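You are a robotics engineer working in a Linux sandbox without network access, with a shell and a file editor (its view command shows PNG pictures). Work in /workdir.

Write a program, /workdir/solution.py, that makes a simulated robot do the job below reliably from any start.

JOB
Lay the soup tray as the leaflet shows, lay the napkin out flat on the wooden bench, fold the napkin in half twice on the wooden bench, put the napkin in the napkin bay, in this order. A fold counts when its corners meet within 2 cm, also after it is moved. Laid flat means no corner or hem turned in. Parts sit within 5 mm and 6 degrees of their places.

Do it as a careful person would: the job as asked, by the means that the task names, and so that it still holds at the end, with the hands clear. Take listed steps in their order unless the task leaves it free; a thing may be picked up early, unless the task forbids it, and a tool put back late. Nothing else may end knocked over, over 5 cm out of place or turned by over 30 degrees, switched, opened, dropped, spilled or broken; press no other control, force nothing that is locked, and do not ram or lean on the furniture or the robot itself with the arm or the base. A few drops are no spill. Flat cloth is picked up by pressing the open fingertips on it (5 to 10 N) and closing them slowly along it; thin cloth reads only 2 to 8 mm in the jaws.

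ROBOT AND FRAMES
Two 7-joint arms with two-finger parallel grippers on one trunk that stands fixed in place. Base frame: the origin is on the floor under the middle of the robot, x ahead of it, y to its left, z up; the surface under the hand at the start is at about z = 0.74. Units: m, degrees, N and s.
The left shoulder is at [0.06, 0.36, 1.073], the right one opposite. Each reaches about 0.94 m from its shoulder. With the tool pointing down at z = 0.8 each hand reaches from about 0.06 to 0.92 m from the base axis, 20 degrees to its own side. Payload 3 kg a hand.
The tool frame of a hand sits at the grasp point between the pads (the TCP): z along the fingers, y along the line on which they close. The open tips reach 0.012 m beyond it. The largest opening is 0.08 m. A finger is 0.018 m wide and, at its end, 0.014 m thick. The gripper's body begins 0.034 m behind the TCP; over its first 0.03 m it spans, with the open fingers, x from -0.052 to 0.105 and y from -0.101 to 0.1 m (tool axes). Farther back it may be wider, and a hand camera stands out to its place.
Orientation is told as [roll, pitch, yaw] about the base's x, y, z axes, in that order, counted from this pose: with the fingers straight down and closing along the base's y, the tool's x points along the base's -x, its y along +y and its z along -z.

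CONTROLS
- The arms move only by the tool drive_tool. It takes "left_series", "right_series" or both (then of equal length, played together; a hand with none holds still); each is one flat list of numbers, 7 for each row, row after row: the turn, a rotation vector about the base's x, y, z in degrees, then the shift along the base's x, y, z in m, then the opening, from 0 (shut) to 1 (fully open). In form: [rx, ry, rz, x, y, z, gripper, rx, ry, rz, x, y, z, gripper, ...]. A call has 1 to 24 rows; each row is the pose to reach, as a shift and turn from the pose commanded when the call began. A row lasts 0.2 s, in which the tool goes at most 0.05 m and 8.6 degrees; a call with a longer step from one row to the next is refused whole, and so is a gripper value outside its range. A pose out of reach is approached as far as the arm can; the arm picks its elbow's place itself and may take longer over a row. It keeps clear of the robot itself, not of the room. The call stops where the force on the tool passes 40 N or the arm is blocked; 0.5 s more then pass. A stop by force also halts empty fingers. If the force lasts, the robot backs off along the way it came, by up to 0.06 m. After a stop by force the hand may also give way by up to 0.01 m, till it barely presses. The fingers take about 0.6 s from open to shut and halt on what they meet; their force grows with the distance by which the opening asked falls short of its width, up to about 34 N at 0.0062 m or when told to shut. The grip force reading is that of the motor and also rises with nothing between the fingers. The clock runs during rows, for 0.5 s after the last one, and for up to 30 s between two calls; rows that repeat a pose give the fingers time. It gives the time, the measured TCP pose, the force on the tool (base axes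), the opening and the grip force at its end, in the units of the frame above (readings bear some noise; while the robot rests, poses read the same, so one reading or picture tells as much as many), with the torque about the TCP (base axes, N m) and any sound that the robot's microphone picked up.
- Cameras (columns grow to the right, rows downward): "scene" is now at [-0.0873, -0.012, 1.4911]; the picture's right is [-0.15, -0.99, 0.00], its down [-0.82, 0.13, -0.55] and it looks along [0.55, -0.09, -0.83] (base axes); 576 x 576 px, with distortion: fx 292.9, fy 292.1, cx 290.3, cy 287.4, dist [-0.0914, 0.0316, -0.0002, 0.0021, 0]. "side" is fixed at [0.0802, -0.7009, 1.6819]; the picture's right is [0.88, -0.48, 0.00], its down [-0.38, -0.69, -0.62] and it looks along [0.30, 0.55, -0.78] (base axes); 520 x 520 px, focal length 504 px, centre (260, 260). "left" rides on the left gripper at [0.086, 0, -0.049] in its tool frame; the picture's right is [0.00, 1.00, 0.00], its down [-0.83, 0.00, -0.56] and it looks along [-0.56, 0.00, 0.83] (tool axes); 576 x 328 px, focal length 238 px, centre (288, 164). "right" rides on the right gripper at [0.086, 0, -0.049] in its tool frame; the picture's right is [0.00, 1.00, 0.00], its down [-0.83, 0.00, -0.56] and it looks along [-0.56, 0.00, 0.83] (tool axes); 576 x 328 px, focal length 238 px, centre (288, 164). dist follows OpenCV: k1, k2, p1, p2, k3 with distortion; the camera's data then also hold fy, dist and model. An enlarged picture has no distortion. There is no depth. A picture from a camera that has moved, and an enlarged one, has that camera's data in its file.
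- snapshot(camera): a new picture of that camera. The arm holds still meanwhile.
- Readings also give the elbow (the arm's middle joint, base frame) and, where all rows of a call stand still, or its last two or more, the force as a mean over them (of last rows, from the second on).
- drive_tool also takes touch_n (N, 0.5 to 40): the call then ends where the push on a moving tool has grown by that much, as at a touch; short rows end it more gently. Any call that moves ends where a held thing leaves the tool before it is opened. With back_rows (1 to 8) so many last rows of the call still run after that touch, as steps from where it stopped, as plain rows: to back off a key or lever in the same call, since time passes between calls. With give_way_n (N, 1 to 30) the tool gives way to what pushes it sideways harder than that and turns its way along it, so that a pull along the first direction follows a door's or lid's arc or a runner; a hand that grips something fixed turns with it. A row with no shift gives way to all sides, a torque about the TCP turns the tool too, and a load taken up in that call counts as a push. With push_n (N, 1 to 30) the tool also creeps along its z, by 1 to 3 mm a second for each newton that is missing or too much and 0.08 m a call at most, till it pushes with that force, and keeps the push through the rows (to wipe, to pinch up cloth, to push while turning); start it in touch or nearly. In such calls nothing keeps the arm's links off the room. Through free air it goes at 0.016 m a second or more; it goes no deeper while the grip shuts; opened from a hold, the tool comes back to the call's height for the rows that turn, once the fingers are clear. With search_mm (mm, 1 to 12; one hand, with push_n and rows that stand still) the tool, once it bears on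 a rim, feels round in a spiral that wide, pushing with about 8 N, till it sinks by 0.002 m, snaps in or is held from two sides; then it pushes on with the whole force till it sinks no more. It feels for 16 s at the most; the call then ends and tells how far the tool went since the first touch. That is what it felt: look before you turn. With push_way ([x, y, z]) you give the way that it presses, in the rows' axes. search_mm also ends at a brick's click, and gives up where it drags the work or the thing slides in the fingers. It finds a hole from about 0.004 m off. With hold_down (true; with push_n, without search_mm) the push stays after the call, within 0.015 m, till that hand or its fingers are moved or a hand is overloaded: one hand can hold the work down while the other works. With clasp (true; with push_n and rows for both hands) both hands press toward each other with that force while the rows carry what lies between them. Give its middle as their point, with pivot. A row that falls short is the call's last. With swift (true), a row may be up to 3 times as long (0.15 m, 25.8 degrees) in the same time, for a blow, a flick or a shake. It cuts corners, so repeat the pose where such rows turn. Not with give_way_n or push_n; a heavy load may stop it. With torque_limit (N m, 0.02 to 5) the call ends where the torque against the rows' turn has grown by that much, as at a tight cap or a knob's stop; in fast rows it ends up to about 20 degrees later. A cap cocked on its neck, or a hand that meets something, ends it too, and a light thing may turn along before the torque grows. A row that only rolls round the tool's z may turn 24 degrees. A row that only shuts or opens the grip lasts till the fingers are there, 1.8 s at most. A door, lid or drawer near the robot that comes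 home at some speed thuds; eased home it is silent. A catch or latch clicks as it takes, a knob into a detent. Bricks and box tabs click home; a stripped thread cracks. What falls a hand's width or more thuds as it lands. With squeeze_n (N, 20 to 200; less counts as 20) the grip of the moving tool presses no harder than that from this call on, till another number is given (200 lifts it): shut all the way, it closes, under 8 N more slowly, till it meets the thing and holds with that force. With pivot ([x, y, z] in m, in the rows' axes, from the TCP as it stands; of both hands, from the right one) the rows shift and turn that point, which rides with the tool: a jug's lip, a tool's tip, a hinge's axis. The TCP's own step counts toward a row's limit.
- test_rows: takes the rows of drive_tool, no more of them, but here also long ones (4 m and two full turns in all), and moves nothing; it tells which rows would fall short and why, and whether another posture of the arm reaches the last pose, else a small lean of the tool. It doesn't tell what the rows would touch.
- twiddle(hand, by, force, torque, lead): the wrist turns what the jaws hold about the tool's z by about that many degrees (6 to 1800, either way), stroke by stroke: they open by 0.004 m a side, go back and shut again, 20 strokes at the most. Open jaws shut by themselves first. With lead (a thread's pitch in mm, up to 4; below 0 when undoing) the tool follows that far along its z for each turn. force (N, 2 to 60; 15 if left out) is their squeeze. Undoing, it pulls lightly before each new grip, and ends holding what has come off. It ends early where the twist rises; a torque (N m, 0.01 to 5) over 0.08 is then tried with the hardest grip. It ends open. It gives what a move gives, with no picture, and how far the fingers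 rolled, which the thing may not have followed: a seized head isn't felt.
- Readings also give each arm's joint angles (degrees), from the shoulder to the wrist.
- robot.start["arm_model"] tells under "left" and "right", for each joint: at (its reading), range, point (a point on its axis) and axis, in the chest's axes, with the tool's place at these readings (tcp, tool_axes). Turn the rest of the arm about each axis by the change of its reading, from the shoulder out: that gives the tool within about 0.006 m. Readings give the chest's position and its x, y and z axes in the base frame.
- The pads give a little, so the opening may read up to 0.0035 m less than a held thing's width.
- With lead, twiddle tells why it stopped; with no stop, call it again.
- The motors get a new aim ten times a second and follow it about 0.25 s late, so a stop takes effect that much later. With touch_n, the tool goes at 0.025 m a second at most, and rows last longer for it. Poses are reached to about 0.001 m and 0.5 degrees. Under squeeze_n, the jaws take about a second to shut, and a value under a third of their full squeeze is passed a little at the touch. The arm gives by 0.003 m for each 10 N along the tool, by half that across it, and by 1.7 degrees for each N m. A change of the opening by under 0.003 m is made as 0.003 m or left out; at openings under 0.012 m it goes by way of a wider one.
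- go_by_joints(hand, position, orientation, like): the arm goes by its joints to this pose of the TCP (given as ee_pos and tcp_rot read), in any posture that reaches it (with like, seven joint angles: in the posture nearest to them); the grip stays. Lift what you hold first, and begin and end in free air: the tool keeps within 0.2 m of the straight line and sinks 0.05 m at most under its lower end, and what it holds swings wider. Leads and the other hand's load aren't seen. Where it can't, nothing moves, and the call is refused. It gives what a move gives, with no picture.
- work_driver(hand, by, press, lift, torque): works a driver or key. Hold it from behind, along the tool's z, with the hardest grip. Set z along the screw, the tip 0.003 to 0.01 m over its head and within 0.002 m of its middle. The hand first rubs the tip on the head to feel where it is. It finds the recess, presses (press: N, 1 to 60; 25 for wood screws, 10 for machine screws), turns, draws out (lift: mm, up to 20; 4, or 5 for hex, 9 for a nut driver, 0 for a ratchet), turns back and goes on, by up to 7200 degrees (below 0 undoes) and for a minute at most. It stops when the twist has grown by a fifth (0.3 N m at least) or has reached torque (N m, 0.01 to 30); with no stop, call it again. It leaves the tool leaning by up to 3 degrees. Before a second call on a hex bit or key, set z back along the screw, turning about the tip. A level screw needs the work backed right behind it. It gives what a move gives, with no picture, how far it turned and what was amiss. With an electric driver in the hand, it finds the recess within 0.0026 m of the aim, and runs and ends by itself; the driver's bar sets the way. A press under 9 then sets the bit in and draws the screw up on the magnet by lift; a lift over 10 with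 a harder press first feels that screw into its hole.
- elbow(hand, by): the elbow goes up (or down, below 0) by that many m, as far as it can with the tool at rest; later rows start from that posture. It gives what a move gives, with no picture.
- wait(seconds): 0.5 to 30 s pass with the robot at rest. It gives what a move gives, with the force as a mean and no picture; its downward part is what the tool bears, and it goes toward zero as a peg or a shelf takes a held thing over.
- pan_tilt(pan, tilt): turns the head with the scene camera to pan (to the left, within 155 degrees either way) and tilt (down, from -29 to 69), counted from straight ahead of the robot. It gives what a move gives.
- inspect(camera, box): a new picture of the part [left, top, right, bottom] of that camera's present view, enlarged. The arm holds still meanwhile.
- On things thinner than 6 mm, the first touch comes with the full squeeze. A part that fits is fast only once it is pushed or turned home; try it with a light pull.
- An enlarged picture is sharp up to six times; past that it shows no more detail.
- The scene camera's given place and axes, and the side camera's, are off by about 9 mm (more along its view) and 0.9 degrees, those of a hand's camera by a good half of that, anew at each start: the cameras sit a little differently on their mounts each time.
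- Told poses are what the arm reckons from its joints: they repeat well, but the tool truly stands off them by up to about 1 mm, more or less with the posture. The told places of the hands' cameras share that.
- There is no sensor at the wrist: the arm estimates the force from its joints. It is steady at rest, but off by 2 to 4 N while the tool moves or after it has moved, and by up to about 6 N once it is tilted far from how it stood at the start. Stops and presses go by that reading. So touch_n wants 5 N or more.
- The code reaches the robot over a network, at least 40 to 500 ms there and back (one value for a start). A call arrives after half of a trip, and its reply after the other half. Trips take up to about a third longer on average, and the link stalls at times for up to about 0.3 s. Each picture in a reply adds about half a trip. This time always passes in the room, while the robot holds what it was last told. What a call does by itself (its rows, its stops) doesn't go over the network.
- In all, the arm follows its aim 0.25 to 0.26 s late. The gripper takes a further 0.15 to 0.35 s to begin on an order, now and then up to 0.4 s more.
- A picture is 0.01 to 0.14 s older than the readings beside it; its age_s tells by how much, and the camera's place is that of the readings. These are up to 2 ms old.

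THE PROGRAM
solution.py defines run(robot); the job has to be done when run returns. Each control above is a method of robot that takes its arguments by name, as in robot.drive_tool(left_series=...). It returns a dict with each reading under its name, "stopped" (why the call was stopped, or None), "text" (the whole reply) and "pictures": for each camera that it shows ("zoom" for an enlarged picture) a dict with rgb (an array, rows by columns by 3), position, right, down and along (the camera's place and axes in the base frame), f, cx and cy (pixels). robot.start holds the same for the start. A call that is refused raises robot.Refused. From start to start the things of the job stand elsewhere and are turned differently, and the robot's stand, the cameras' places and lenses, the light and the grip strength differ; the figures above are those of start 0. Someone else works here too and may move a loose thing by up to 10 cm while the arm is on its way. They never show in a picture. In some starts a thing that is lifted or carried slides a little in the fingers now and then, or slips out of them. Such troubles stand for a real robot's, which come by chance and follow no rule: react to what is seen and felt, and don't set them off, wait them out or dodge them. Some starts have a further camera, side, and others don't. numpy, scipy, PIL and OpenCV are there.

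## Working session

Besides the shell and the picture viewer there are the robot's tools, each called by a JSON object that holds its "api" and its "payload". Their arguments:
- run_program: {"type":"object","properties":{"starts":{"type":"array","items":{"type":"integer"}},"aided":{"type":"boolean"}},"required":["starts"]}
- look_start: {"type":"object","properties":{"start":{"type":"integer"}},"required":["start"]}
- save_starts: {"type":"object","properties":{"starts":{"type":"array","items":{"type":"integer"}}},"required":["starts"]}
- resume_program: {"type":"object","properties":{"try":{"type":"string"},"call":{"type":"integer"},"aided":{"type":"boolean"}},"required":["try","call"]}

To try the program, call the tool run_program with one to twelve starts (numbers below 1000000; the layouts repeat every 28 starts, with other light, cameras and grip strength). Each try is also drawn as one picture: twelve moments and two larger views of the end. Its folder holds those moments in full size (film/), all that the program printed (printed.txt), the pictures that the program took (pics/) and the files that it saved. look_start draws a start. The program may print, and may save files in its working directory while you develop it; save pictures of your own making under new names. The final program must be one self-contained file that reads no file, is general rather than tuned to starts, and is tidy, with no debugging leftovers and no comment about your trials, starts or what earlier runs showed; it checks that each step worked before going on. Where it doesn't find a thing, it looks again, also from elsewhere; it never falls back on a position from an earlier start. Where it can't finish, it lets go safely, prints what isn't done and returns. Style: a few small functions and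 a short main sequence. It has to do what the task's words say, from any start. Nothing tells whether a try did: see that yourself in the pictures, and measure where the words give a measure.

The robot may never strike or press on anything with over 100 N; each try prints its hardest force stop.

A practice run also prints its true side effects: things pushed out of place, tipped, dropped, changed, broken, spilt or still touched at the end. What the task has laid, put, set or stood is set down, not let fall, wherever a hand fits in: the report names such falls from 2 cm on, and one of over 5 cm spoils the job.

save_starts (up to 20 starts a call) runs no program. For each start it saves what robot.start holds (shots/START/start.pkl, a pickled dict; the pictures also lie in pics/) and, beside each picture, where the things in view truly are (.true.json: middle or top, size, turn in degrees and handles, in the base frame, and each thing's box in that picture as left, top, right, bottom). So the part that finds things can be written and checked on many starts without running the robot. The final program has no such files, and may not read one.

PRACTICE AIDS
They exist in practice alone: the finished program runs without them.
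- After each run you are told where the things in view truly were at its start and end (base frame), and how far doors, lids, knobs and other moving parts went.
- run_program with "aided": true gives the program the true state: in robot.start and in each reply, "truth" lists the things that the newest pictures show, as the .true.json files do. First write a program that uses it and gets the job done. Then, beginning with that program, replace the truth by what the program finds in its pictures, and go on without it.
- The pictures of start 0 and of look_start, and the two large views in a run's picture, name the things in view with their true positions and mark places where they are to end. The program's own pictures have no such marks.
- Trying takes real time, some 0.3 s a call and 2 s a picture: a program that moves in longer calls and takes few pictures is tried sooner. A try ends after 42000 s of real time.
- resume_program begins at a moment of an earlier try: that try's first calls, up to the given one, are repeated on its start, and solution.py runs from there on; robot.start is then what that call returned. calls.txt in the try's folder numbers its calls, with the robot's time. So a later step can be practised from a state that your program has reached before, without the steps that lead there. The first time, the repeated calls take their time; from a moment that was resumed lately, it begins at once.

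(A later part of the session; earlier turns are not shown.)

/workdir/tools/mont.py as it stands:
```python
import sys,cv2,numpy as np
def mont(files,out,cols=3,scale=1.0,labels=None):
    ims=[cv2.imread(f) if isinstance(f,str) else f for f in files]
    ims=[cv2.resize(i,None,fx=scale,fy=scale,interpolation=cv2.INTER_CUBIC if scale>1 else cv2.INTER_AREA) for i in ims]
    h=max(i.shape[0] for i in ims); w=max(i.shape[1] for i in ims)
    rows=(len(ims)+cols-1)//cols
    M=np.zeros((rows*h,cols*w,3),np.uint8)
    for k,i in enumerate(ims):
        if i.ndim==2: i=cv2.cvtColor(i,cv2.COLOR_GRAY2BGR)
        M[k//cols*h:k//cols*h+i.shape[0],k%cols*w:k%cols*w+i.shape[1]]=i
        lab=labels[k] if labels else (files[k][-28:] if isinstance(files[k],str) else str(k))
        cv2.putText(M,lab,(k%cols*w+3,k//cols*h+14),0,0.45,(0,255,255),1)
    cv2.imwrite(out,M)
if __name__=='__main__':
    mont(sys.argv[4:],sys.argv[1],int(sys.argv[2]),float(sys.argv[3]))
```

View /workdir/view/a.png

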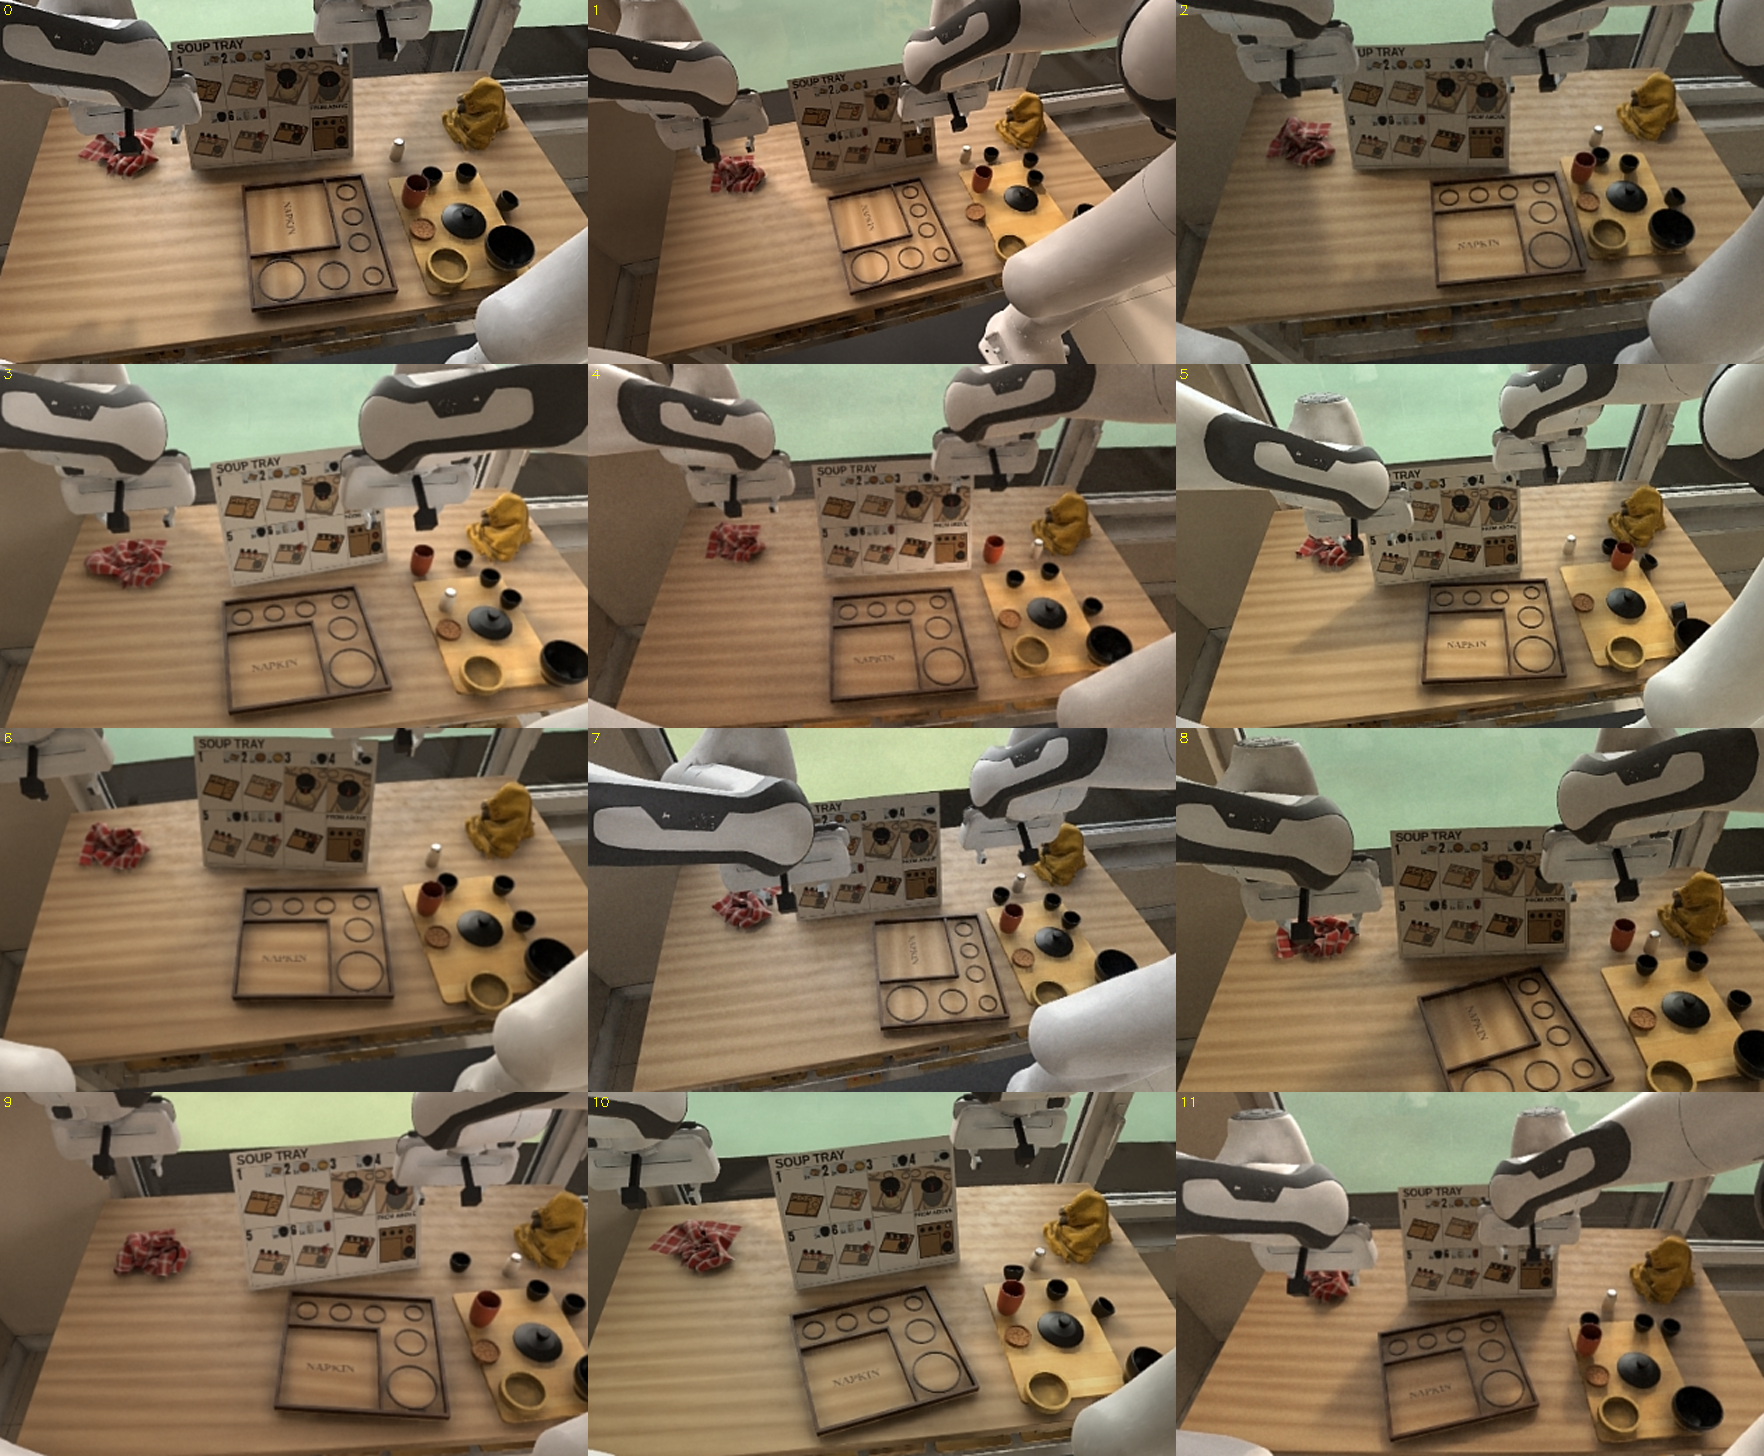

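{"api": "save_starts", "payload": {"starts": [14,15,16,17,18,19,20,21,22,23,24,25,26,27]}}

```text
shots/14: start.pkl, pics/000_scene.true.json, pics/000_right.true.json, pics/000_left.true.json, pics/000_side.true.json
shots/15: start.pkl, pics/000_scene.true.json, pics/000_right.true.json, pics/000_left.true.json, pics/000_side.true.json
shots/16: start.pkl, pics/000_scene.true.json, pics/000_right.true.json, pics/000_left.true.json, pics/000_side.true.json
shots/17: start.pkl, pics/000_scene.true.json, pics/000_right.true.json, pics/000_left.true.json, pics/000_side.true.json
shots/18: start.pkl, pics/000_scene.true.json, pics/000_right.true.json, pics/000_left.true.json, pics/000_side.true.json
shots/19: start.pkl, pics/000_scene.true.json, pics/000_right.true.json, pics/000_left.true.json, pics/000_side.true.json
shots/20: start.pkl, pics/000_scene.true.json, pics/000_right.true.json, pics/000_left.true.json, pics/000_side.true.json
shots/21: start.pkl, pics/000_scene.true.json, pics/000_right.true.json, pics/000_left.true.json, pics/000_side.true.json
shots/22: start.pkl, pics/000_scene.true.json, pics/000_right.true.json, pics/000_left.true.json, pics/000_side.true.json
shots/23: start.pkl, pics/000_scene.true.json, pics/000_right.true.json, pics/000_left.true.json, pics/000_side.true.json
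shots/24: start.pkl, pics/000_scene.true.json, pics/000_right.true.json, pics/000_left.true.json, pics/000_side.true.json
shots/25: start.pkl, pics/000_scene.true.json, pics/000_right.true.json, pics/000_left.true.json, pics/000_side.true.json
shots/26: start.pkl, pics/000_scene.true.json, pics/000_right.true.json, pics/000_left.true.json, pics/000_side.true.json
shots/27: start.pkl, pics/000_scene.true.json, pics/000_right.true.json, pics/000_left.true.json, pics/000_side.true.json
```

```bash
cd /workdir; cat > solution.py <<'E'
import numpy as np, pickle
from PIL import Image
def run(robot):
    s=robot.start
    print(s.keys())
    r=robot.go_by_joints(hand='left',position=[0.35,0.45,1.15],orientation=[0,0,0])
    print(r['text'])
    r=robot.go_by_joints(hand='right',position=[0.45,-0.45,1.15],orientation=[0,0,0])
    print(r['text'])
    r=robot.snapshot(camera='scene')
    print(r.keys(), r['text'])
    for box in ([185,125,330,240],[190,135,260,185],[255,135,325,185],[190,180,260,232],[255,180,325,232],[235,225,360,340],[340,200,460,325]):
        r=robot.inspect(camera='scene',box=box)
        print({k:(v if k!='rgb' else v.shape) for k,v in r['pictures']['zoom'].items()}, r['time_s'] if 'time_s' in r else None)
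    r=robot.snapshot(camera='right')
    r=robot.inspect(camera='right',box=[100,0,400,200])
    print({k:(v if k!='rgb' else v.shape) for k,v in r['pictures']['zoom'].items()})
    print(r.get('truth'))
E
```

```text
(no output)
```

{"api": "run_program", "payload": {"starts": [0], "aided": true}}

```text
start 0: the program ran to its end; ended at 5 s after 12 calls; force stops 0; side effects: none; picture: runs/003_start0/film.png
truly, at the start (base frame, m): soup tray middle [0.437, -0.112, 0.751], turned 179.0 degrees; straw bowl stand middle [0.308, -0.379, 0.762], turned -90.0 degrees; clay soup bowl middle [0.313, -0.507, 0.781], turned -90.0 degrees; soup bowl lid middle [0.423, -0.463, 0.771], turned -90.0 degrees; sauce dish middle [0.555, -0.424, 0.767], turned -90.0 degrees; sauce dish middle [0.556, -0.514, 0.767], turned -90.0 degrees; sauce dish middle [0.459, -0.584, 0.762], turned 88.0 degrees; cork coaster middle [0.414, -0.359, 0.757], turned -90.0 degrees; red clay tumbler middle [0.498, -0.358, 0.786], turned -90.0 degrees; salt shaker middle [0.662, -0.369, 0.769], turned -43.0 degrees; napkin middle [0.795, 0.342, 0.754], its own corners [[0.754, 0.314, 0.741], [0.715, 0.382, 0.741], [0.784, 0.447, 0.75], [0.878, 0.253, 0.741]], 35% lying open; wooden bench top [0.63, -0.1, 0.74], turned -90.0 degrees; napkin bay top [0.499, -0.066, 0.746], turned 179.0 degrees; tray leaflet middle [0.782, -0.052, 0.873], turned -92.0 degrees; table ware board middle [0.42, -0.445, 0.745], turned -90.0 degrees
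truly, at the end (base frame, m): soup tray middle [0.437, -0.112, 0.751], turned 179.0 degrees; straw bowl stand middle [0.308, -0.379, 0.762], turned -90.0 degrees; clay soup bowl middle [0.313, -0.507, 0.781], turned -90.0 degrees; soup bowl lid middle [0.423, -0.463, 0.771], turned -90.0 degrees; sauce dish middle [0.555, -0.424, 0.767], turned -90.0 degrees; sauce dish middle [0.556, -0.514, 0.767], turned -90.0 degrees; sauce dish middle [0.459, -0.584, 0.762], turned 88.0 degrees; cork coaster middle [0.414, -0.359, 0.757], turned -90.0 degrees; red clay tumbler middle [0.498, -0.358, 0.786], turned -90.0 degrees; salt shaker middle [0.662, -0.369, 0.769], turned -43.0 degrees; napkin middle [0.795, 0.342, 0.754], its own corners [[0.754, 0.314, 0.741], [0.715, 0.382, 0.741], [0.784, 0.447, 0.75], [0.878, 0.253, 0.741]], 35% lying open; wooden bench top [0.63, -0.1, 0.74], turned -90.0 degrees; napkin bay top [0.499, -0.066, 0.746], turned 179.0 degrees; table ware board middle [0.42, -0.445, 0.745], turned -90.0 degrees
rray([-0.8238,  0.1288, -0.552 ]), 'along': array([ 0.5454, -0.0853, -0.8338]), 'f': 1304.4, 'cx': -212.8, 'cy': 403.0, 'age_s': 0.031, 'rgb': (576, 576, 3)} None
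{'position': array([ 0.3652, -0.4499,  1.1989]), 'right': array([-0.0045,  1.    , -0.0032]), 'down': array([0.8273, 0.0055, 0.5617]), 'along': array([ 5.617e-01, -1.000e-04, -8.274e-01]), 'f': 390.9, 'cx': 350.3, 'cy': 269.0, 'age_s': 0.041, 'rgb': (328, 576, 3)}
[{'name': 'soup tray', 'centre': [0.437, -0.112, 0.751], 'size': [0.33, 0.3, 0.022], 'yaw': 179.0, 'tilt': 0, 'foot_top_z': [0.74, 0.762]}, {'name': 'straw bowl stand', 'centre': [0.308, -0.379, 0.762], 'size': [0.091, 0.091, 0.024], 'yaw': -90.0, 'tilt': 0, 'foot_top_z': [0.75, 0.774]}, {'name': 'clay soup bowl', 'centre': [0.313, -0.507, 0.781], 'size': [0.104, 0.104, 0.062], 'yaw': -90.0, 'tilt': 0, 'foot_top_z': [0.75, 0.812]}, {'name': 'soup bowl lid', 'centre': [0.423, -0.463, 0.771], 'size': [0.104, 0.104, 0.042], 'yaw': -90.0, 'tilt': 0, 'foot_top_z': [0.75, 0.792]}, {'name': 'sauce dish', 'centre': [0.555, -0.424, 0.767], 'size': [0.052, 0.052, 0.034], 'yaw': -90.0, 'tilt': 0, 'foot_top_z': [0.75, 0.784]}, {'name': 'sauce dish', 'centre': [0.556, -0.514, 0.767], 'size': [0.052, 0.052, 0.034], 'yaw': -90.0, 'tilt': 0, 'foot_top_z': [0.75, 0.784]}, {'name': 'sauce dish', 'centre': [0.459, -0.584, 0.762], 'size': [0.052, 0.052, 0.034], 'yaw': 88.0, 'tilt': 19, 'foot_top_z': [0.737, 0.787]}, {'name': 'cork coaster', 'centre': [0.414, -0.359, 0.757], 'size': [0.058, 0.058, 0.015], 'yaw': -90.0, 'tilt': 0, 'foot_top_z': [0.75, 0.765]}, {'name': 'red clay tumbler', 'centre': [0.498, -0.358, 0.786], 'size': [0.056, 0.056, 0.072], 'yaw': -90.0, 'tilt': 0, 'foot_top_z': [0.75, 0.822]}, {'name': 'salt shaker', 'centre': [0.662, -0.369, 0.769], 'size': [0.034, 0.034, 0.058], 'yaw': -43.0, 'tilt': 0, 'foot_top_z': [0.74, 0.798]}, {'name': 'napkin', 'centre': [0.795, 0.342, 0.754], 'corners': [[0.695, 0.316, 0.741],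 [0.878, 0.253, 0.741], [0.92, 0.379, 0.754], [0.8, 0.472, 0.745]], 'top_z': 0.789, 'own_corners': [[0.754, 0.314, 0.741], [0.715, 0.382, 0.741], [0.784, 0.447, 0.75], [0.878, 0.253, 0.741]], 'lies_open': 0.35}, {'name': 'wooden bench', 'top': [0.63, -0.1, 0.74], 'size': [1.36, 0.78], 'yaw': -90.0}, {'name': 'napkin bay', 'top': [0.499, -0.066, 0.746], 'size': [0.19, 0.19], 'yaw': 179.0}, {'name': 'table ware board', 'centre': [0.42, -0.445, 0.745], 'size': [0.24, 0.33, 0.01], 'yaw': -90.0, 'tilt': 0, 'foot_top_z': [0.74, 0.75]}]
```

```bash
cd /workdir; ls -R runs | head -60; head -c 3500 runs/003_start0/printed.txt; cat runs/003_start0/calls.txt; python3 tools/mont.py view/a.png 2 1.4 runs/003_start0/pics/00[5-8]*zoom*.png
```

```text
runs:
003_start0

runs/003_start0:
calls.txt
film
film.png
pics
printed.txt
solution.py

runs/003_start0/film:
00_0s.png
01_0s.png
02_0s.png
03_4s.png
04_4s.png
05_4s.png
06_4s.png
07_4s.png
08_4s.png
09_5s.png
10_5s.png
11_5s.png

runs/003_start0/pics:
000_left.json
000_left.png
000_right.json
000_right.png
000_scene.json
000_scene.png
000_side.json
000_side.png
003_scene.json
003_scene.png
004_zoom.json
004_zoom.png
005_zoom.json
005_zoom.png
006_zoom.json
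006_zoom.png
007_zoom.json
007_zoom.png
008_zoom.json
008_zoom.png
009_zoom.json
009_zoom.png
010_zoom.json
010_zoom.png
011_right.json
011_right.png
012_zoom.json
012_zoom.png
dict_keys(['stopped', 'text', 'time_s', 'left_ee_pos', 'left_tcp_rot', 'left_contact_force', 'left_ft_torque', 'left_gripper_width', 'left_grip_force', 'left_joint angles', 'left_elbow', 'right_ee_pos', 'right_tcp_rot', 'right_contact_force', 'right_ft_torque', 'right_gripper_width', 'right_grip_force', 'right_joint angles', 'right_elbow', 'chest position', 'chest axes', 'head pan, tilt', 'truth', 'pictures', 'arm_model'])
time_s: 2.0
left_ee_pos: [0.3496, 0.4506, 1.1503]
left_tcp_rot: [0.1, 0.0, 0.0]
left_contact_force: [0.6, -1.3, -1.4]
left_ft_torque: [0.28, 0.11, 0.05]
left_gripper_width: 0.08
left_grip_force: 0.1
left_joint angles: [-10.8, -47.7, -4.8, 148.2, -3.8, 79.4, -13.4]
left_elbow: [-0.117, 0.3332, 1.3461]
right_ee_pos: [0.5954, -0.2327, 1.0818]
right_tcp_rot: [0.0, 0.0, 0.0]
right_contact_force: [-0.3, -0.3, 0.6]
right_ft_torque: [0.06, -0.02, -0.04]
right_gripper_width: 0.08
right_grip_force: 0.0
right_joint angles: [8.8, 0.0, 4.6, 116.9, 0.0, 63.1, 13.4]
right_elbow: [0.1399, -0.3409, 1.3889]
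chest position: [-0.0001, -0.0001, 1.0729]
chest axes: [[1.0, 0.0002, 0.0], [-0.0002, 1.0, 0.0], [0.0, 0.0, 1.0]]
head pan, tilt: [-8.9, 56.5]
time_s: 4.3
left_ee_pos: [0.35, 0.4502, 1.1503]
left_tcp_rot: [0.2, 0.0, 0.0]
left_contact_force: [0.8, -0.9, -1.0]
left_ft_torque: [0.16, 0.15, 0.11]
left_gripper_width: 0.08
left_grip_force: 0.0
left_joint angles: [-10.8, -47.6, -4.8, 148.1, -3.8, 79.4, -13.4]
left_elbow: [-0.1158, 0.3331, 1.3469]
right_ee_pos: [0.4508, -0.4493, 1.1505]
right_tcp_rot: [-0.2, 0.0, 0.2]
right_contact_force: [-0.3, -0.2, -0.5]
right_ft_torque: [0.1, 0.01, 0.04]
right_gripper_width: 0.08
right_grip_force: 0.1
right_joint angles: [-14.9, -28.6, 1.8, 135.4, 0.7, 73.1, -13.8]
right_elbow: [-0.015, -0.3371, 1.3902]
chest position: [-0.0001, -0.0001, 1.0729]
chest axes: [[1.0, 0.0, 0.0001], [0.0, 1.0, 0.0], [-0.0001, 0.0, 1.0]]
head pan, tilt: [-8.9, 56.5]
dict_keys(['stopped', 'text', 'taken', 'truth', 'pictures']) taken
{'position': array([-0.0873, -0.012 ,  1.4911]), 'right': array([-0.1545, -0.988 ,  0.    ]), 'down': array([-0.8238,  0.1288, -0.552 ]), 'along': array([ 0.5454, -0.0853, -0.8338]), 'f': 1122.6, 'cx': 420.4, 'cy': 703.5, 'age_s': 0.046, 'rgb': (576, 576, 3)} None
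{'position': array([-0.0873, -0.012 ,  1.4911]), 'right': array([-0.1545, -0.988 ,  0.    ]), 'down': array([-0.8238,  0.1288, -0.5521]), 'along': array([ 0.5454, -0.0853, -0.8338]), 'f': 2300.2, 'cx': 817.4, 'cy': 1317.1, 'age_s': 0.047, 'rgb': (576, 576, 3)} None
{'position': array([-0.0874, -0.012 ,  1.4911]), 'right': array([-0.1545, -0.988 ,  0.    ]), 'down': array([-0.8238,  0.1288, -0.5521]), 'along': array([ 0.5454, -0.0853, -0.8338]), 'f': 2350.8, 'cx': 291.7, 'cy': 1333.7, 'age_s': 0.037, 'rgb': (576, 576, 3)} None
{'position': array([-0.0873, -0.012 ,  1.4911]), 'right': array([-0.1545, -0.988 ,  0.    ]), 'down': array([-0.8238,  0.1288, -0.552 ]), 'along': array([ 0.5454, -0.0853, -0.8338]), 'f': 2330.9, 'cx': 818.5, 'cy': 948.6, 'age_s': 0.037, 'rgb': (576, 576, 3)} None
{'position': array([-0.0873, -0.012 ,  1.4911]), 'right': array([-0.1545, -0.988 ,  0.    ]), 'down': array([-0.8238,  0.1288, -0.552 ]), 'along': array([ 0.5454, -0.0853, -0.8338]), 'f': 2377.0, 'cx': 291.4, 'cy': 957.0, 'age_s': 0.017, 'rgb': (576, 576, 3)} None
{'position': array([-0.0873, -0.012 ,  1.4911]), 'right': array([-0.1545, -0.988 ,  0.    ]), 'down': array([-0.8238,  0.1288, -0.5521]), 'along': array([ 0.5454, -0.0853, -0.8338]), 'f': 1338.9, 1 2.0 s go_by_joints
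2 4.3 s go_by_joints
3 4.4 s snapshot
4 4.5 s inspect
5 4.6 s inspect
6 4.7 s inspect
7 4.8 s inspect
8 4.8 s inspect
9 4.9 s inspect
10 5.0 s inspect
11 5.1 s snapshot
12 5.2 s inspect
```

View /workdir/view/a.png

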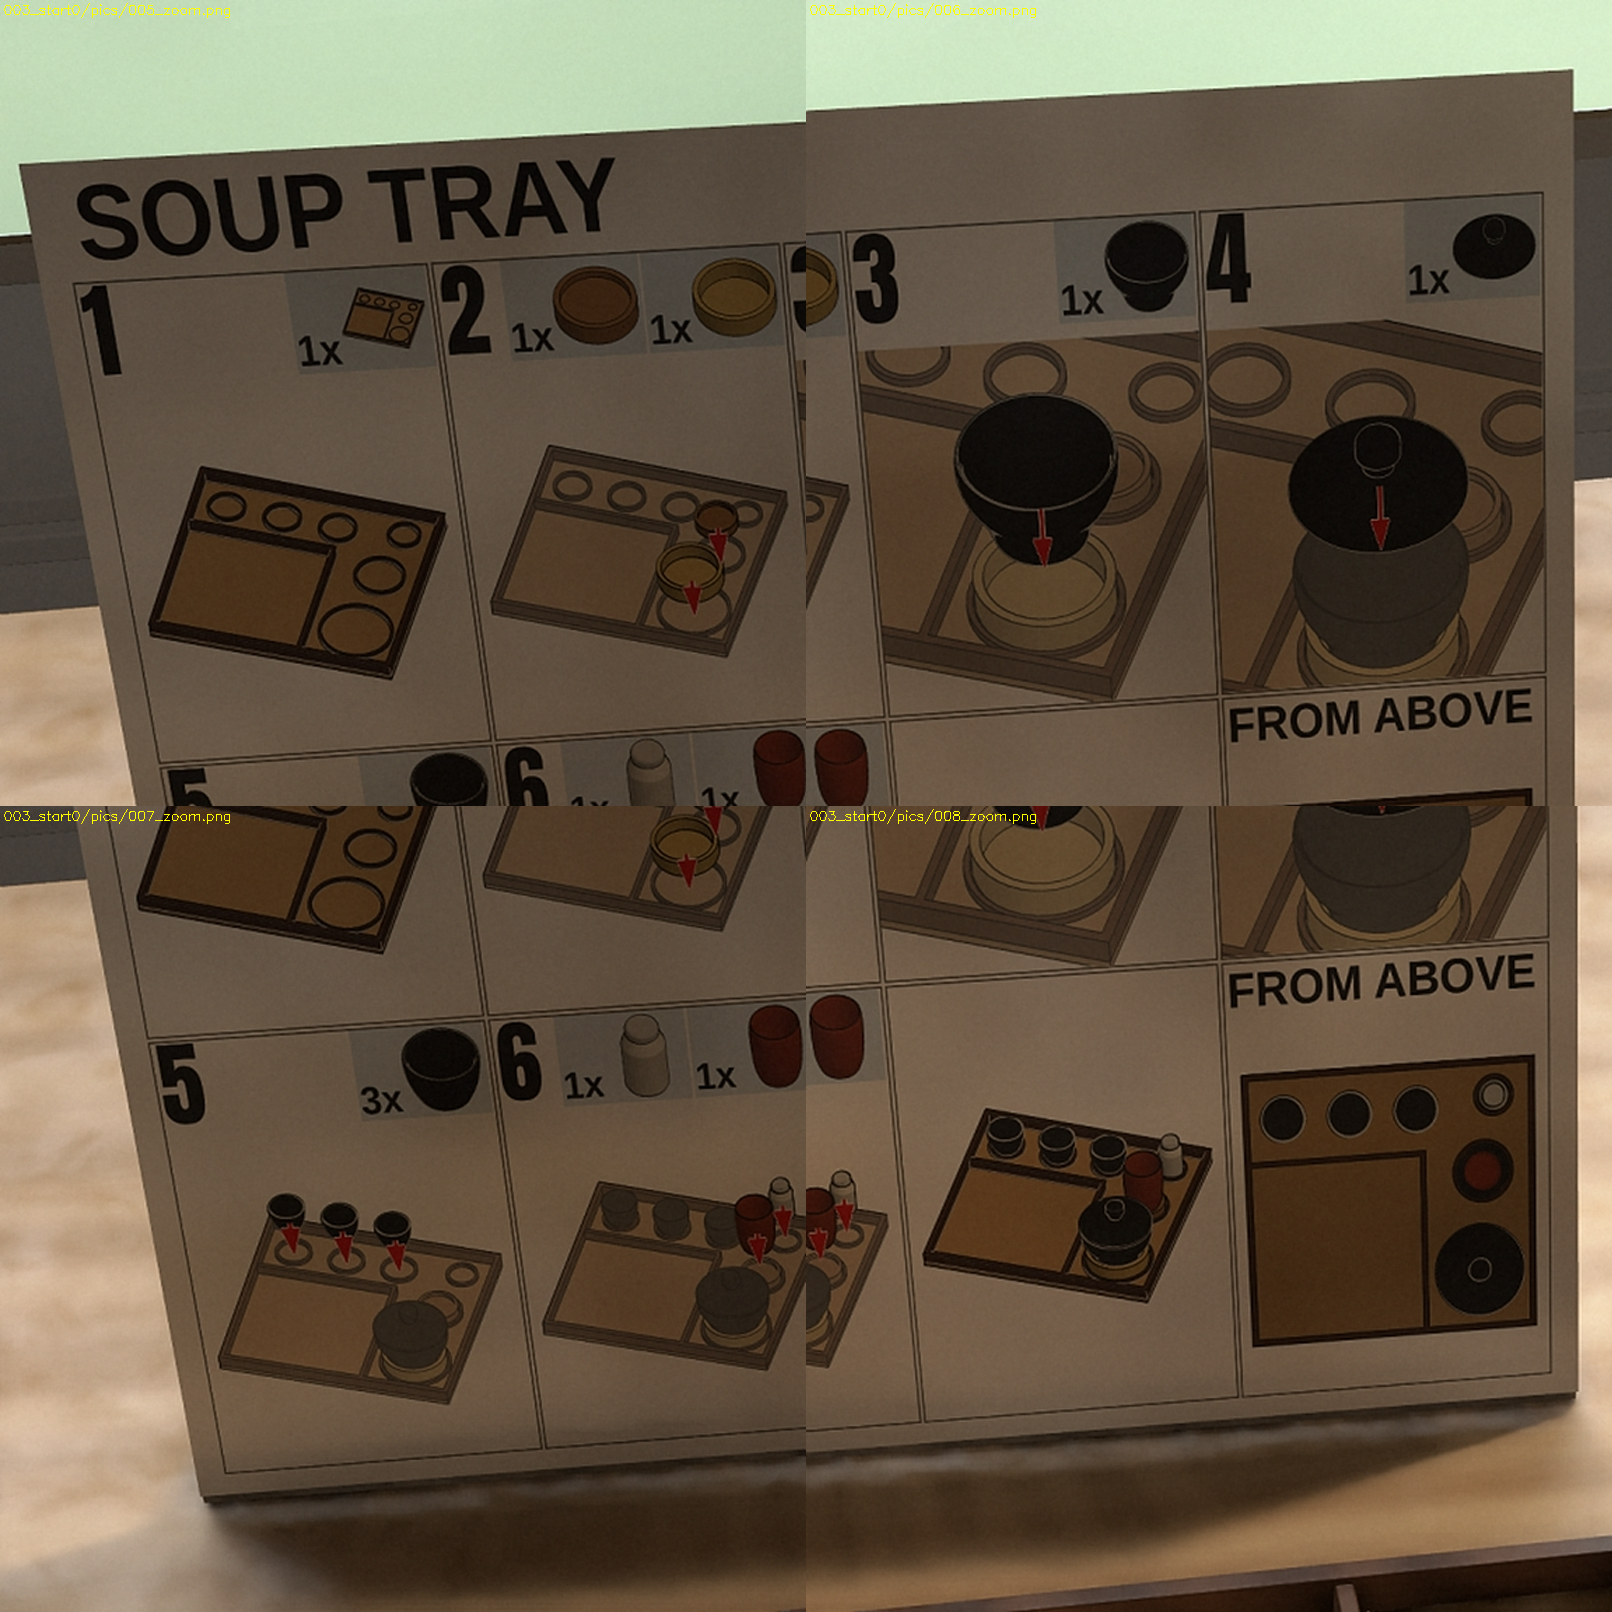

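```bash
cd /workdir; python3 tools/mont.py view/b.png 2 1.4 runs/003_start0/pics/00[49]*zoom*.png runs/003_start0/pics/01[02]*zoom*.png
```

```text
(no output)
```

View /workdir/view/b.png

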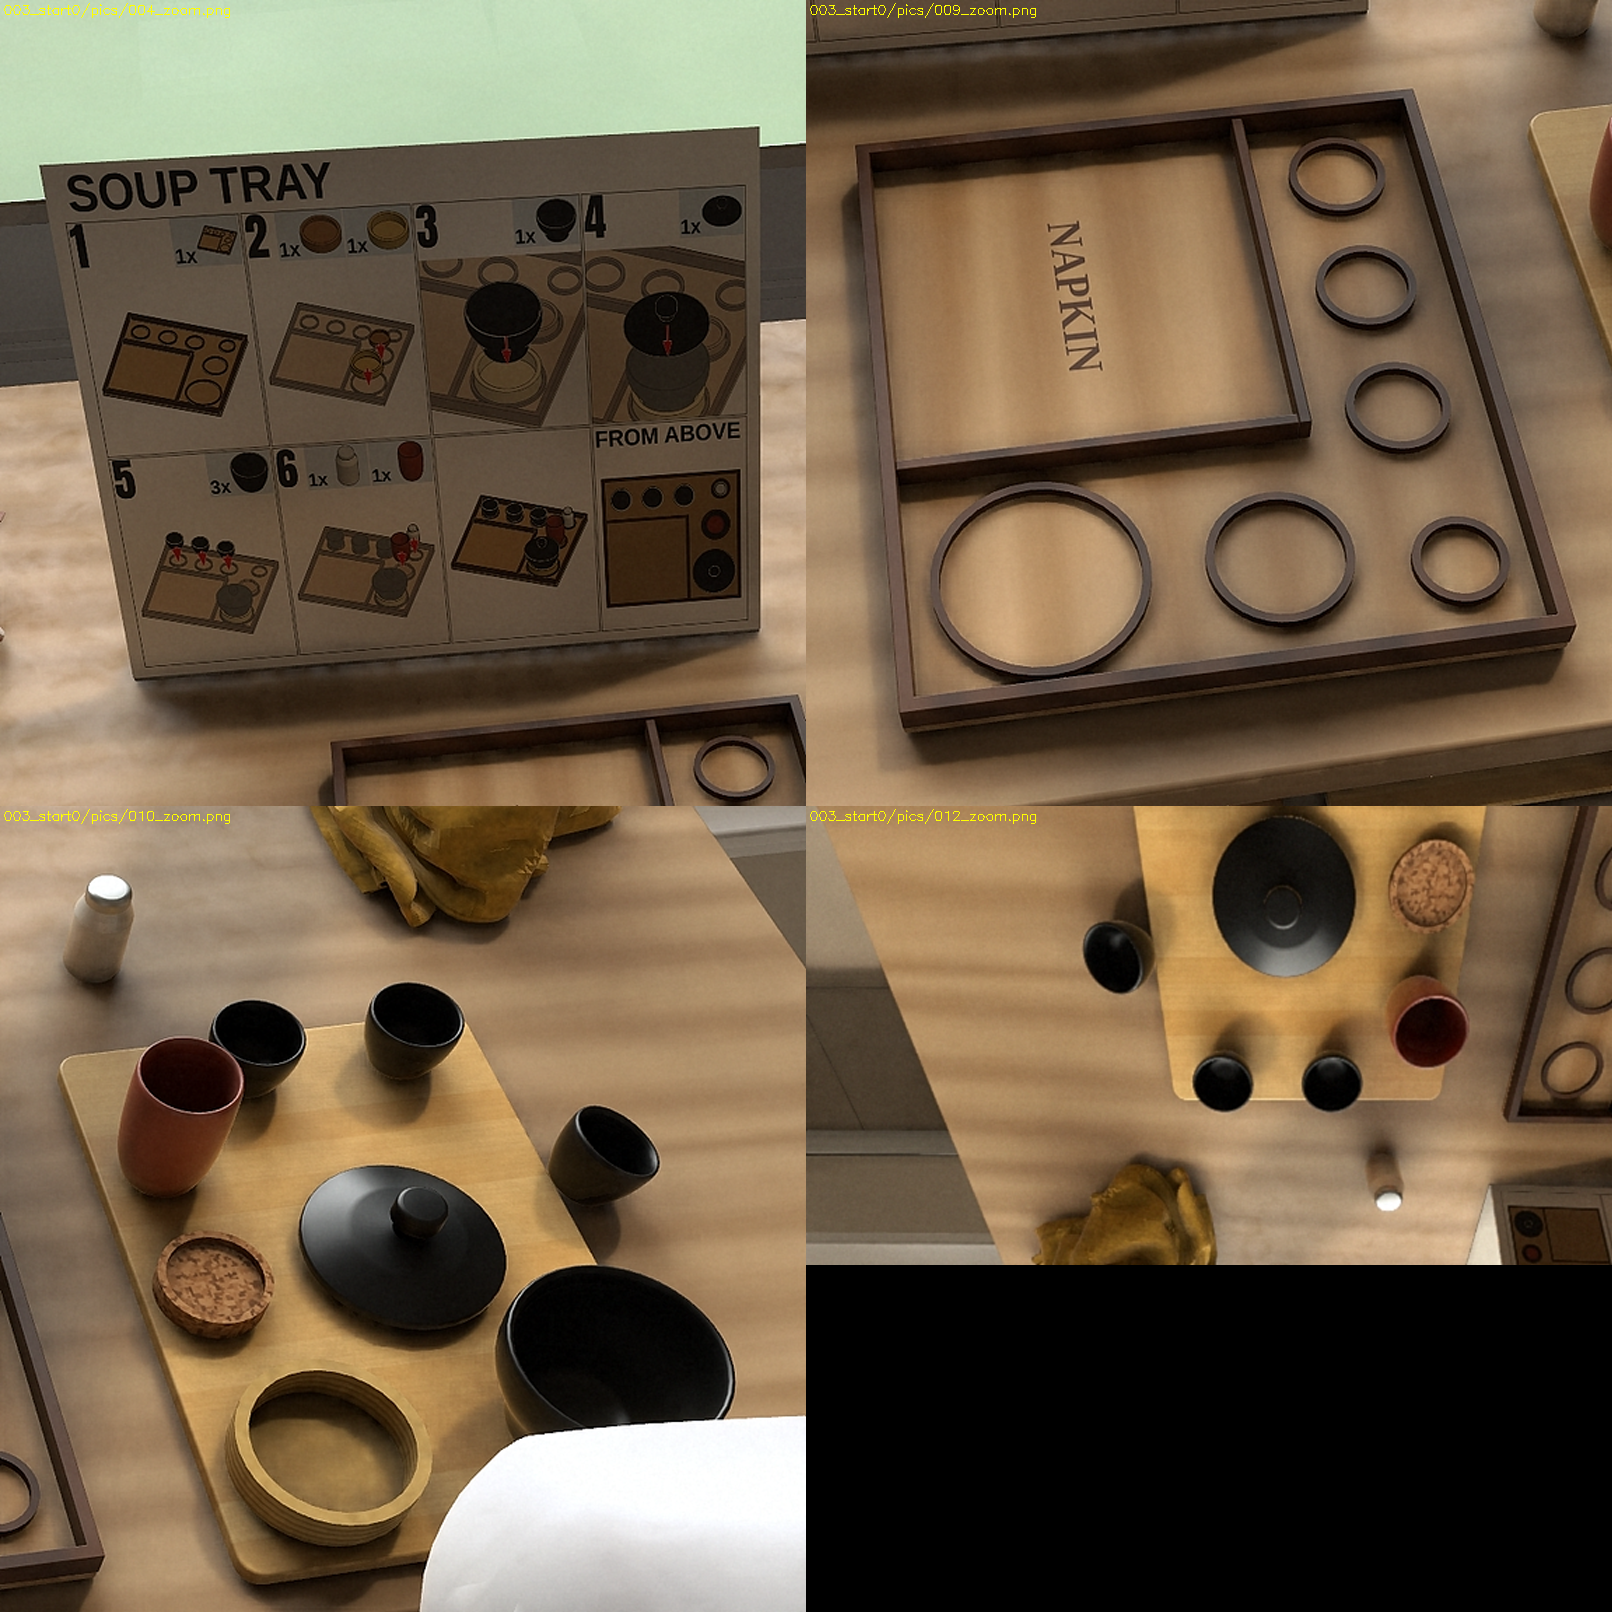

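```bash
cd /workdir; cat > tools/truth.py <<'E'
import json
def truth(s):
    seen=[]
    for c in ['scene','left','right','side']:
        try: d=json.load(open(f'/workdir/shots/{s}/pics/000_{c}.true.json'))
        except: continue
        for t in d['things']:
            p=t.get('centre',t.get('top'))
            if not any(u['name']==t['name'] and u.get('centre',u.get('top'))==p for u in seen): seen.append(t)
    return seen
E
python3 - <<'E'
import sys; sys.path.insert(0,'tools')
from truth import *
import pickle
for s in range(28):
    T=truth(s)
    st=pickle.load(open(f'shots/{s}/start.pkl','rb'))
    out=[]
    for t in T:
        n=t['name'].split()[-1]
        c=t.get('centre',t.get('top'))
        if n in('bay',): continue
        if n in ('tray','leaflet','bench','board'): out.append('%s %.2f,%.2f y%d'%(n,c[0],c[1],t['yaw']))
        elif n=='napkin': out.append('nap %.2f,%.2f'%(c[0],c[1]))
        elif t.get('tilt'): out.append('**%s %.2f,%.2f,%.3f t%d'%(n,*c,t['tilt']))
    print(s,len(T),list(st['pictures']), st['chest position'],st['head pan, tilt'],'; '.join(out))
E
python3 - <<'E'
import sys; sys.path.insert(0,'tools')
from mont import *
ims=[cv2.imread(f'shots/{s}/pics/000_scene.png')[110:370,70:490] for s in range(12,28)]
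mont(ims,'view/a.png',4,1.15,[str(i) for i in range(12,28)])
E
```

```text
0 15 ['scene', 'right', 'left', 'side'] [0.0, -0.0001, 1.0729] [-8.9, 56.5] tray 0.44,-0.11 y179; **dish 0.46,-0.58,0.762 t19; nap 0.80,0.34; bench 0.63,-0.10 y-90; leaflet 0.78,-0.05 y-92; board 0.42,-0.45 y-90
1 15 ['scene', 'right', 'left', 'side'] [0.0, -0.0001, 1.0729] [-15.0, 56.2] tray 0.44,-0.15 y-178; **bowl 0.29,-0.69,0.777 t12; **coaster 0.43,-0.41,0.754 t14; nap 0.79,0.27; bench 0.63,-0.20 y-90; leaflet 0.78,-0.17 y-90; board 0.44,-0.55 y-90
2 15 ['scene', 'right', 'left', 'side'] [0.0, 0.0, 1.0731] [-6.9, 57.0] tray 0.45,-0.13 y-90; **dish 0.47,-0.57,0.763 t24; nap 0.81,0.39; bench 0.68,-0.10 y-90; leaflet 0.77,0.02 y-96; board 0.50,-0.44 y-91
3 15 ['scene', 'right', 'left', 'side'] [0.0, 0.0001, 1.0731] [-6.6, 48.5] tray 0.49,-0.07 y-87; nap 0.81,0.34; bench 0.68,-0.15 y-90; board 0.49,-0.49 y-90; leaflet 0.82,-0.11 y-82
4 15 ['scene', 'right', 'left', 'side'] [-0.0, 0.0001, 1.0732] [-5.9, 52.6] tray 0.41,-0.07 y-90; nap 0.81,0.38; bench 0.63,-0.10 y-90; leaflet 0.73,-0.10 y-91; board 0.44,-0.45 y-90
5 15 ['scene', 'right', 'left', 'side'] [-0.0001, -0.0, 1.0729] [-7.0, 52.7] tray 0.42,-0.10 y-95; **dish 0.57,-0.58,0.762 t22; **dish 0.39,-0.59,0.763 t66; nap 0.80,0.34; bench 0.63,-0.10 y-90; leaflet 0.71,-0.01 y-91; board 0.44,-0.45 y-90
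6 15 ['scene', 'right', 'left', 'side'] [0.0001, 0.0002, 1.073] [-6.5, 58.8] tray 0.45,-0.08 y-97; nap 0.83,0.41; bench 0.63,-0.10 y-90; leaflet 0.79,-0.05 y-101; board 0.43,-0.44 y-88
7 15 ['scene', 'right', 'left', 'side'] [-0.0, -0.0001, 1.073] [-10.5, 54.7] tray 0.43,-0.23 y174; nap 0.76,0.25; bench 0.63,-0.20 y-90; board 0.44,-0.55 y-90; leaflet 0.75,-0.10 y-92
8 15 ['scene', 'right', 'left', 'side'] [0.0, -0.0002, 1.0731] [-7.2, 45.9] tray 0.48,-0.12 y-167; nap 0.86,0.32; bench 0.68,-0.15 y-90; board 0.49,-0.50 y-88; leaflet 0.83,-0.11 y-94
9 15 ['scene', 'right', 'left', 'side'] [-0.0002, -0.0, 1.073] [-3.9, 53.4] tray 0.44,-0.14 y-97; nap 0.76,0.35; bench 0.63,-0.15 y-90; leaflet 0.75,-0.10 y-83; board 0.43,-0.49 y-87
10 15 ['scene', 'right', 'left', 'side'] [0.0002, -0.0, 1.073] [-7.0, 53.1] tray 0.43,-0.05 y-79; **bowl 0.29,-0.59,0.777 t13; **dish 0.62,-0.40,0.763 t25; **dish 0.49,-0.58,0.762 t23; nap 0.82,0.38; bench 0.63,-0.10 y-90; leaflet 0.76,-0.07 y-82; board 0.44,-0.45 y-90
11 15 ['scene', 'right', 'left', 'side'] [0.0001, 0.0001, 1.0729] [-0.2, 51.0] tray 0.44,0.07 y-75; nap 0.77,0.47; bench 0.63,0.00 y-90; leaflet 0.78,0.00 y-88; board 0.42,-0.35 y-86
12 15 ['scene', 'right', 'left', 'side'] [0.0001, 0.0, 1.0728] [-7.4, 59.8] tray 0.43,-0.07 y5; **shaker 0.65,-0.36,0.756 t91; nap 0.85,0.37; bench 0.63,-0.10 y-90; leaflet 0.77,-0.05 y-81; board 0.44,-0.45 y-90
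13 15 ['scene', 'right', 'left', 'side'] [-0.0002, 0.0, 1.073] [-6.0, 57.0] tray 0.46,-0.02 y87; **bowl 0.28,-0.58,0.778 t17; **dish 0.41,-0.58,0.762 t66; **shaker 0.65,-0.39,0.757 t91; nap 0.81,0.35; bench 0.63,-0.10 y-90; leaflet 0.77,-0.18 y-94; board 0.44,-0.45 y-90
14 15 ['scene', 'right', 'left', 'side'] [0.0001, -0.0001, 1.0728] [-6.7, 52.0] tray 0.49,-0.16 y-99; nap 0.83,0.36; bench 0.68,-0.15 y-90; board 0.49,-0.49 y-90; leaflet 0.81,-0.10 y-84
15 15 ['scene', 'right', 'left', 'side'] [-0.0, -0.0001, 1.073] [-5.5, 51.8] tray 0.43,-0.02 y180; **dish 0.47,-0.58,0.762 t20; **shaker 0.58,-0.28,0.756 t91; nap 0.82,0.38; bench 0.63,-0.10 y-90; leaflet 0.78,-0.06 y-81; board 0.44,-0.45 y-90
16 15 ['scene', 'right', 'left', 'side'] [0.0001, -0.0, 1.0729] [-1.9, 58.2] tray 0.48,-0.08 y-89; nap 0.83,0.45; bench 0.68,-0.05 y-90; leaflet 0.81,-0.03 y-83; board 0.49,-0.40 y-90
17 15 ['scene', 'right', 'left', 'side'] [-0.0001, -0.0002, 1.073] [-8.8, 58.4] tray 0.41,-0.02 y-96; nap 0.82,0.40; bench 0.63,-0.10 y-90; leaflet 0.78,-0.05 y-97; board 0.44,-0.45 y-90
18 15 ['scene', 'right', 'left', 'side'] [-0.0001, -0.0001, 1.073] [-6.9, 57.6] tray 0.43,-0.03 y-179; **bowl 0.29,-0.59,0.776 t11; nap 0.81,0.36; bench 0.63,-0.10 y-90; leaflet 0.76,-0.02 y-96; board 0.44,-0.45 y-90
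19 15 ['scene', 'right', 'left', 'side'] [0.0001, -0.0001, 1.0731] [-9.7, 51.4] tray 0.49,-0.17 y-96; **dish 0.54,-0.68,0.763 t25; nap 0.79,0.30; bench 0.68,-0.20 y-90; leaflet 0.79,-0.27 y-91; board 0.49,-0.55 y-90
20 15 ['scene', 'right', 'left', 'side'] [0.0001, 0.0, 1.0729] [-7.6, 55.5] tray 0.40,-0.10 y-90; **dish 0.62,-0.42,0.762 t22; nap 0.79,0.40; bench 0.63,-0.10 y-90; leaflet 0.77,-0.07 y-85; board 0.44,-0.45 y-90
21 15 ['scene', 'right', 'left', 'side'] [-0.0001, 0.0002, 1.073] [-7.1, 52.6] tray 0.45,-0.05 y100; nap 0.81,0.37; bench 0.63,-0.10 y-90; leaflet 0.78,-0.07 y-100; board 0.43,-0.44 y-88
22 15 ['scene', 'right', 'left', 'side'] [0.0001, 0.0002, 1.0729] [-8.3, 57.3] tray 0.48,-0.10 y107; nap 0.81,0.38; bench 0.68,-0.10 y-90; leaflet 0.81,-0.13 y-96; board 0.49,-0.45 y-90
23 15 ['scene', 'right', 'left', 'side'] [-0.0, -0.0001, 1.0732] [-5.9, 50.2] tray 0.48,-0.16 y105; **dish 0.52,-0.63,0.762 t22; nap 0.83,0.36; bench 0.68,-0.15 y-90; leaflet 0.83,-0.19 y-102; board 0.49,-0.49 y-90
24 15 ['scene', 'right', 'left', 'side'] [-0.0002, 0.0001, 1.0731] [-12.9, 50.0] tray 0.44,-0.14 y-82; **bowl 0.29,-0.69,0.777 t14; **dish 0.58,-0.68,0.762 t23; nap 0.84,0.30; bench 0.63,-0.20 y-90; board 0.44,-0.55 y-89; leaflet 0.78,-0.19 y-97
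25 15 ['scene', 'right', 'left', 'side'] [0.0001, -0.0001, 1.073] [-5.7, 50.0] tray 0.50,-0.09 y95; nap 0.83,0.35; bench 0.68,-0.15 y-90; board 0.49,-0.49 y-92; leaflet 0.83,-0.10 y-82
26 15 ['scene', 'right', 'left', 'side'] [0.0001, 0.0001, 1.0728] [-6.8, 61.5] tray 0.42,-0.04 y-83; **stand 0.31,-0.32,0.760 t11; **dish 0.49,-0.59,0.762 t66; **coaster 0.42,-0.31,0.755 t16; nap 0.78,0.39; bench 0.63,-0.10 y-90; leaflet 0.75,-0.10 y-94; board 0.44,-0.45 y-90
27 15 ['scene', 'right', 'left', 'side'] [0.0001, 0.0, 1.0729] [-2.9, 49.3] tray 0.41,-0.15 y-89; **dish 0.55,-0.63,0.762 t19; **dish 0.44,-0.63,0.762 t20; nap 0.84,0.35; bench 0.63,-0.15 y-90; leaflet 0.78,-0.13 y-74; board 0.44,-0.49 y-90
```

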